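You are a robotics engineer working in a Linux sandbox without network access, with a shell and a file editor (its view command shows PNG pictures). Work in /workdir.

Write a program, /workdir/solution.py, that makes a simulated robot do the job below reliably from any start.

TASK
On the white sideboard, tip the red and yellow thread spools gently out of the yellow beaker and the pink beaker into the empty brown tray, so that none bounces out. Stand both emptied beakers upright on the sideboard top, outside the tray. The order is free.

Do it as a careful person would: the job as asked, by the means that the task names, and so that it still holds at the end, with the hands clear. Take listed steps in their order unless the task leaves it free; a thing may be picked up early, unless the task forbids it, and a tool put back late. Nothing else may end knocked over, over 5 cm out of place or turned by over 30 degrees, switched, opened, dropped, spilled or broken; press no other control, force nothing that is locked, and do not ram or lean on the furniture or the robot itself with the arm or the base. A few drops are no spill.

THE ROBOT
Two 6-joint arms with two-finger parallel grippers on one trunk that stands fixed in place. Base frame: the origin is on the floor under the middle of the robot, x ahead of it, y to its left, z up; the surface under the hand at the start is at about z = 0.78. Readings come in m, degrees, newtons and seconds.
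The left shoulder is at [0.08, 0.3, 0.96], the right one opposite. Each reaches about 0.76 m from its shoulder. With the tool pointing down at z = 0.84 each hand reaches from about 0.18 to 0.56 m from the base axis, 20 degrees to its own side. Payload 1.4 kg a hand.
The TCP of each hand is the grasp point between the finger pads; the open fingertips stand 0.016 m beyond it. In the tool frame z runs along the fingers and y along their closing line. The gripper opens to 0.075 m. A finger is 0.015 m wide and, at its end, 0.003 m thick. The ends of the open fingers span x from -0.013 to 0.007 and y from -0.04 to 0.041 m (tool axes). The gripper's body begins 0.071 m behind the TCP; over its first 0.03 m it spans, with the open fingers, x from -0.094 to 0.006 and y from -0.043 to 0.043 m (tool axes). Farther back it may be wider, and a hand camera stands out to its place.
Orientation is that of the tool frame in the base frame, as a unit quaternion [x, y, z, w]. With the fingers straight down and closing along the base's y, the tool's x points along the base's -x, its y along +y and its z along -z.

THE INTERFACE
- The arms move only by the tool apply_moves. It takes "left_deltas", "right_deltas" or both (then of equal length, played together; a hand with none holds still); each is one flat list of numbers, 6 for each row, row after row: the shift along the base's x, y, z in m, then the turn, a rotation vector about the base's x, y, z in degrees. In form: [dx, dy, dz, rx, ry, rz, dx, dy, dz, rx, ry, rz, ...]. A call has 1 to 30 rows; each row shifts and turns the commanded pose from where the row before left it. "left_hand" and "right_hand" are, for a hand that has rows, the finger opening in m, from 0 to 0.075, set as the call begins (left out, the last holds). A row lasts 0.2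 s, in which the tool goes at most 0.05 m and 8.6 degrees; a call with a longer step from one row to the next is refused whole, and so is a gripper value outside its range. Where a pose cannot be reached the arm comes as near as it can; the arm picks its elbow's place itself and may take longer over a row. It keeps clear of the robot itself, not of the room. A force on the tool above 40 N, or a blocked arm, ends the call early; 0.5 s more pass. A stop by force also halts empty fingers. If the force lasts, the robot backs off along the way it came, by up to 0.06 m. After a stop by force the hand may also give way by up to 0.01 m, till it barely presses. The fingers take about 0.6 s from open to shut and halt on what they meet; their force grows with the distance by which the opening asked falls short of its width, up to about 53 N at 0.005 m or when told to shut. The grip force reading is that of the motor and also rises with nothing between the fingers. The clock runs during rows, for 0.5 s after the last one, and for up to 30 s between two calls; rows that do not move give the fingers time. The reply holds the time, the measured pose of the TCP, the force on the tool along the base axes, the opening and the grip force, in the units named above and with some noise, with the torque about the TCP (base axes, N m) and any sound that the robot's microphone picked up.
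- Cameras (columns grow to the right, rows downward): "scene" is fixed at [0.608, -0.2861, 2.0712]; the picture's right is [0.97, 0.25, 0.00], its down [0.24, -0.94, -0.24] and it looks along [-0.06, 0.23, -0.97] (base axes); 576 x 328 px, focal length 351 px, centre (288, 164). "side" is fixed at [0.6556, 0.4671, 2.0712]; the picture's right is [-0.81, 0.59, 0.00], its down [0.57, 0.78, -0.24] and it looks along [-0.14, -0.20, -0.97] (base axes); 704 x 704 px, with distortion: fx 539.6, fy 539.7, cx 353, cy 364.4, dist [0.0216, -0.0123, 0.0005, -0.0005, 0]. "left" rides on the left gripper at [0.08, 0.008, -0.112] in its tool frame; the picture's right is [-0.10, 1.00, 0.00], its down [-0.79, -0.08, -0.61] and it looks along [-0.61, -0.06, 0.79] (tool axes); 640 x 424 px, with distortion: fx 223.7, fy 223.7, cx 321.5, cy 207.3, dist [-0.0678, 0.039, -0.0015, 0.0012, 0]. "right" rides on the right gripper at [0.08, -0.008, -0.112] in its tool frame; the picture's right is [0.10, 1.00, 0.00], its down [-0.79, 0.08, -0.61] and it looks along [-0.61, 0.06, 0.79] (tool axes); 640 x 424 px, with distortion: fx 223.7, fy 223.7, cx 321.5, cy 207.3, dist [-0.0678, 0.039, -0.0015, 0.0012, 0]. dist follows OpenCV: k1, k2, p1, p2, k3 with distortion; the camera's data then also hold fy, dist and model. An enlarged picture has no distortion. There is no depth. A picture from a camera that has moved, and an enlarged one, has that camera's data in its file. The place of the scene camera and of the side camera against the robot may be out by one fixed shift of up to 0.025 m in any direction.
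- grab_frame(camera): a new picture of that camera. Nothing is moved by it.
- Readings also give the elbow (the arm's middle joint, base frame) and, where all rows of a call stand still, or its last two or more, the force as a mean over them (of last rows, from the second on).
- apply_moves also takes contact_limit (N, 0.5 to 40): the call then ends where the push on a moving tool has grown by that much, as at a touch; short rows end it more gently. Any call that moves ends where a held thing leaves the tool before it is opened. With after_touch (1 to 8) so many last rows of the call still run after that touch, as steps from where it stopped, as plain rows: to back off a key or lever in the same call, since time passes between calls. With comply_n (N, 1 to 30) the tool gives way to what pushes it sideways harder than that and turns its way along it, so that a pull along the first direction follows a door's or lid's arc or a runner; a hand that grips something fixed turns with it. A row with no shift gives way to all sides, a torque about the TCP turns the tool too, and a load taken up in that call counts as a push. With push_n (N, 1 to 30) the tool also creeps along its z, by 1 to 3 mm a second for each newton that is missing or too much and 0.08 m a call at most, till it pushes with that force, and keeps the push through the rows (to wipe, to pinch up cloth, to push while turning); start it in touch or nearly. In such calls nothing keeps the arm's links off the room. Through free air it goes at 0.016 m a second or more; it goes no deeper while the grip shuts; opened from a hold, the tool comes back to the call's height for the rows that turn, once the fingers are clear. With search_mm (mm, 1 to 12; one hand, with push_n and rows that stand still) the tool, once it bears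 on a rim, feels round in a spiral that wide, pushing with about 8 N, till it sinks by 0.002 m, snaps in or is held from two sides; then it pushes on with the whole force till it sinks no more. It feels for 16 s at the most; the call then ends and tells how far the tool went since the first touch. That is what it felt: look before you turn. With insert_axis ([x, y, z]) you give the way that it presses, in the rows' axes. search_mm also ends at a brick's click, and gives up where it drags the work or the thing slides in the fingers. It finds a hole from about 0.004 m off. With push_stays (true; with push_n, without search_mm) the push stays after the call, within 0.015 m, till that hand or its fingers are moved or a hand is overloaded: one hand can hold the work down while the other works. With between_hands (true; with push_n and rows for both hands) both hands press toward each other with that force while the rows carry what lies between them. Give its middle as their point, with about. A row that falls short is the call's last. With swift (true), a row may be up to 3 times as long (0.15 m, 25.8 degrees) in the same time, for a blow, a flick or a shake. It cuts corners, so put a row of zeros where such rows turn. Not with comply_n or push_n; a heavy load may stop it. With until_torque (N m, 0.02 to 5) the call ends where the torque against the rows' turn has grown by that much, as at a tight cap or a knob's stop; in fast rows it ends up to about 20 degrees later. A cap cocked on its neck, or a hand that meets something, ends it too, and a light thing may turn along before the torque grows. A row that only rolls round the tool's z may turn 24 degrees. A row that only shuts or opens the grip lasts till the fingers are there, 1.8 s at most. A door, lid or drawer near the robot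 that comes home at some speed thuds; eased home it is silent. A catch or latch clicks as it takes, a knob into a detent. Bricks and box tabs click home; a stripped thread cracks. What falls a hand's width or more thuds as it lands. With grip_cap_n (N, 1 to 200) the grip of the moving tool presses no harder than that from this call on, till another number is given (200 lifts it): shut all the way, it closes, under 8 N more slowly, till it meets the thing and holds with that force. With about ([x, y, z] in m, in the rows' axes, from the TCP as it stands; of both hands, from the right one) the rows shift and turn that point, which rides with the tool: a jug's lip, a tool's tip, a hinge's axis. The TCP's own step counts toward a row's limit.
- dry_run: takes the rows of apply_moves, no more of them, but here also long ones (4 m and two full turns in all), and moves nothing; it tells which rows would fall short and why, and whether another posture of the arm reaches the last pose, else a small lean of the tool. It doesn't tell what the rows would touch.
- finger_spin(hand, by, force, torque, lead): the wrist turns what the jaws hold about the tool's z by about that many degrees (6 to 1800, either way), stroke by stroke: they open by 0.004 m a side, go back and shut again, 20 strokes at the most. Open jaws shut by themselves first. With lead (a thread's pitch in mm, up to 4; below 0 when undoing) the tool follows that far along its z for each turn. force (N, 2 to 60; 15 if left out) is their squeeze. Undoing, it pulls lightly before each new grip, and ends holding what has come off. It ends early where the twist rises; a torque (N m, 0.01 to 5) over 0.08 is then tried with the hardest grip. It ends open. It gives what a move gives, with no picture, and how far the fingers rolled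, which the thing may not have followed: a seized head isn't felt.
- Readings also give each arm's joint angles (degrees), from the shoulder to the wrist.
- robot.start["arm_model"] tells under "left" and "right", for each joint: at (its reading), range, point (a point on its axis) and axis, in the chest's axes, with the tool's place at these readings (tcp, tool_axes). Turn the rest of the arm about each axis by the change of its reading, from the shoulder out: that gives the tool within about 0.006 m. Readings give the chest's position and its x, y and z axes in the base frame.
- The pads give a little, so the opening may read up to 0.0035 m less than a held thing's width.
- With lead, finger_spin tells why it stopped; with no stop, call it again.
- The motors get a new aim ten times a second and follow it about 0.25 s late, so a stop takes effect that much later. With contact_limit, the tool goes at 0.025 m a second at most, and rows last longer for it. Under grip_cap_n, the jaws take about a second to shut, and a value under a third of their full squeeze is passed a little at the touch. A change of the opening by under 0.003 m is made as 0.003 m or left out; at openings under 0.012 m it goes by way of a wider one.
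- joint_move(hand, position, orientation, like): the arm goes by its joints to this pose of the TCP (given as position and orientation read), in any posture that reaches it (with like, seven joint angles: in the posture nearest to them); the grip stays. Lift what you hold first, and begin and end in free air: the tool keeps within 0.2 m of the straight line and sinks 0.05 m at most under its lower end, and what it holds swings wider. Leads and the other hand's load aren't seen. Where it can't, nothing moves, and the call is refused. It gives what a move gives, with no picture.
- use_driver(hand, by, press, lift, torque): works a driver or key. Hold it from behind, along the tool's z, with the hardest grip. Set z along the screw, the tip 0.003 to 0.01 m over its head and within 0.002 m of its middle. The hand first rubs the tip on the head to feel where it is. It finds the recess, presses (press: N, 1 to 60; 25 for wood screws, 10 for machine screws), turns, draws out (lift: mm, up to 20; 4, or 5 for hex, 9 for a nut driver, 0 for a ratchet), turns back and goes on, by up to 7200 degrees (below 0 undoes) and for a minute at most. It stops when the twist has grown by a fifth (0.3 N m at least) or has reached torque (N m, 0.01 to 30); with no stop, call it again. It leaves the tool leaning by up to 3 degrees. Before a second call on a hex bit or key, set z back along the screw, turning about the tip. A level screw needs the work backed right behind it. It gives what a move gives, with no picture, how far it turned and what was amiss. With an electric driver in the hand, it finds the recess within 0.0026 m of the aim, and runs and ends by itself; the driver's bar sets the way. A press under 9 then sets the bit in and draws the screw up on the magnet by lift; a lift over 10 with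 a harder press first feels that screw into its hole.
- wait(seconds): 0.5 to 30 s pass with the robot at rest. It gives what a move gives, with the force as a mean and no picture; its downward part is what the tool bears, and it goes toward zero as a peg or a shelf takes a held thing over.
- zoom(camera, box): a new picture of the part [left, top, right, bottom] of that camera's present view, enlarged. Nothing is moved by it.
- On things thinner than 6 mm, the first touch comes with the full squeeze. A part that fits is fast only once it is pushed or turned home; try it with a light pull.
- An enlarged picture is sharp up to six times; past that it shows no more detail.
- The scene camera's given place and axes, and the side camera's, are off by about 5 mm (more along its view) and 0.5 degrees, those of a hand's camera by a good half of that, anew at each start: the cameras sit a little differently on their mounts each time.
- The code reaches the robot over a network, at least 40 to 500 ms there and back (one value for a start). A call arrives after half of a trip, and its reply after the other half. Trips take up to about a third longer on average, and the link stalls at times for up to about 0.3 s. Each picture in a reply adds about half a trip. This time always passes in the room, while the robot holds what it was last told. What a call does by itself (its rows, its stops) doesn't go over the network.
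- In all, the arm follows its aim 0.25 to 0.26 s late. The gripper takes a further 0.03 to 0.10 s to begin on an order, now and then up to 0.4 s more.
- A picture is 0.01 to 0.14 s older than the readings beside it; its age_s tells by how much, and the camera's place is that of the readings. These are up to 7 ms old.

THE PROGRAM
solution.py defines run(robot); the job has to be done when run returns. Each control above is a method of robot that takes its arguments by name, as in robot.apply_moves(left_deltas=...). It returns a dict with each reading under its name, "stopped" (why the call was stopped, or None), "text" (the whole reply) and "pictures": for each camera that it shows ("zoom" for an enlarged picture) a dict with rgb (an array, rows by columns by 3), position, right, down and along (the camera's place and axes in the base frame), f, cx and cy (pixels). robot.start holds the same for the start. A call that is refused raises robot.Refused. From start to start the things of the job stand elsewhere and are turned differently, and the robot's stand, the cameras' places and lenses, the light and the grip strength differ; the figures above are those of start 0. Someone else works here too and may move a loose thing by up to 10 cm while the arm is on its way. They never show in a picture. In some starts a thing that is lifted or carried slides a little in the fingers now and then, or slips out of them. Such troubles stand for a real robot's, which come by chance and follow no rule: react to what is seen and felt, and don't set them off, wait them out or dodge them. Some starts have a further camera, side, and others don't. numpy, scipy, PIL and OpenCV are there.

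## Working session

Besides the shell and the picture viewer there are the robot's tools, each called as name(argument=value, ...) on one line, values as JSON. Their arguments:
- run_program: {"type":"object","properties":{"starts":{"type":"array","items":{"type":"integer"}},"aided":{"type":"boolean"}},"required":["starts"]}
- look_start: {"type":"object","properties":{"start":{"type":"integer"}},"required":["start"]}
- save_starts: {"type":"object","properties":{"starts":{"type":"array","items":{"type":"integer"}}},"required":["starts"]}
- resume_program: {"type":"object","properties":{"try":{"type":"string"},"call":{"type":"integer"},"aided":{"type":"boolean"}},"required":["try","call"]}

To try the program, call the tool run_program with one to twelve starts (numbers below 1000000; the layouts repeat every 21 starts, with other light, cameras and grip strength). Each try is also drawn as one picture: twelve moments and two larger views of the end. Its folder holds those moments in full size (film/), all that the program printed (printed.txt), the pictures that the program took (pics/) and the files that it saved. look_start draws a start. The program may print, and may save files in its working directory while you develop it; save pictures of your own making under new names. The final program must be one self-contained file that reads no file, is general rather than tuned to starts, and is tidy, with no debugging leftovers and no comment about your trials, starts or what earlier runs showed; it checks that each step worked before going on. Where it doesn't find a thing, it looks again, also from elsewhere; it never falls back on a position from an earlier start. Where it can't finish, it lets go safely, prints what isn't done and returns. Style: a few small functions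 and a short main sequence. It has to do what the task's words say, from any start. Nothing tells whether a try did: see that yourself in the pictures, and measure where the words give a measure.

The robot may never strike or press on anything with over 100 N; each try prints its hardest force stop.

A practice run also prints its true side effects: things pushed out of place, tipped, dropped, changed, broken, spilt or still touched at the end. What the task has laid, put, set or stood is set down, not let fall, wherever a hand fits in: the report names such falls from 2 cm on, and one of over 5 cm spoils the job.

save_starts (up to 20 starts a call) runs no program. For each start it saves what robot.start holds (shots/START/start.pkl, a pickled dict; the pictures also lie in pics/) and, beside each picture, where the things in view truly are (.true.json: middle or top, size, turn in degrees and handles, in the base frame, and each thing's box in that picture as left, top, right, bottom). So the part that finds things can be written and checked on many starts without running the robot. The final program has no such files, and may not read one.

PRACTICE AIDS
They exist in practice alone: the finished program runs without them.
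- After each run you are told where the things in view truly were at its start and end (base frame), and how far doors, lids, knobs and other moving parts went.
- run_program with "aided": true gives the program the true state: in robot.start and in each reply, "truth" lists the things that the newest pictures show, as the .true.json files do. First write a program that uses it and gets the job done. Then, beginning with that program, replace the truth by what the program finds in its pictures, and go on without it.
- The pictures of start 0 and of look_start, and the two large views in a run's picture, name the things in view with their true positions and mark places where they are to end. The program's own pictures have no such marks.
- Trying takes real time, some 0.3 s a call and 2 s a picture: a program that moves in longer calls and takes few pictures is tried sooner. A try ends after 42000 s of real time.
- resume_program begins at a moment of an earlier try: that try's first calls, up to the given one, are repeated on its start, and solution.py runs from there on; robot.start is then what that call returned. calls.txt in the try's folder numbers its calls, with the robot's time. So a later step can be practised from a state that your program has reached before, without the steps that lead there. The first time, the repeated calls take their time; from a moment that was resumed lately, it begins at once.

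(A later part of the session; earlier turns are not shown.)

View /workdir/t.png

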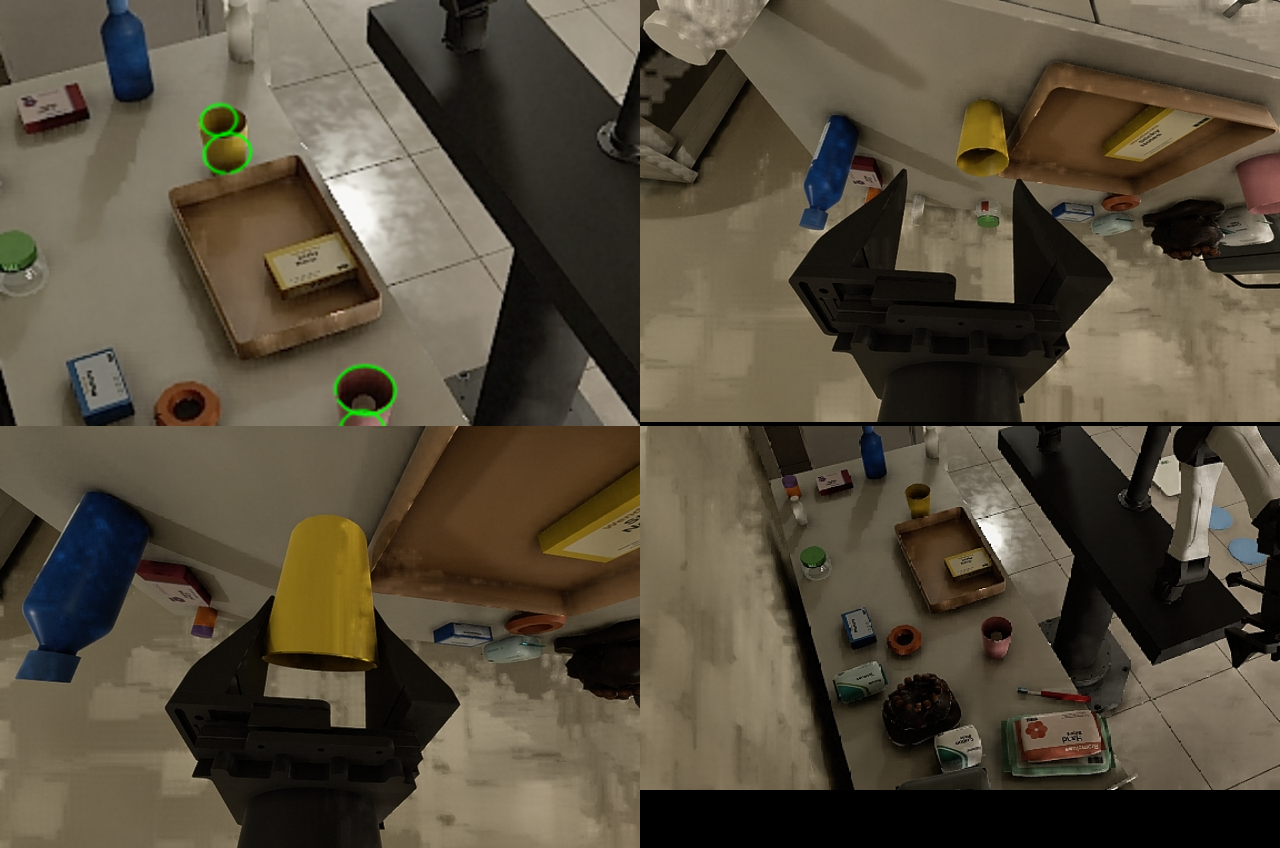

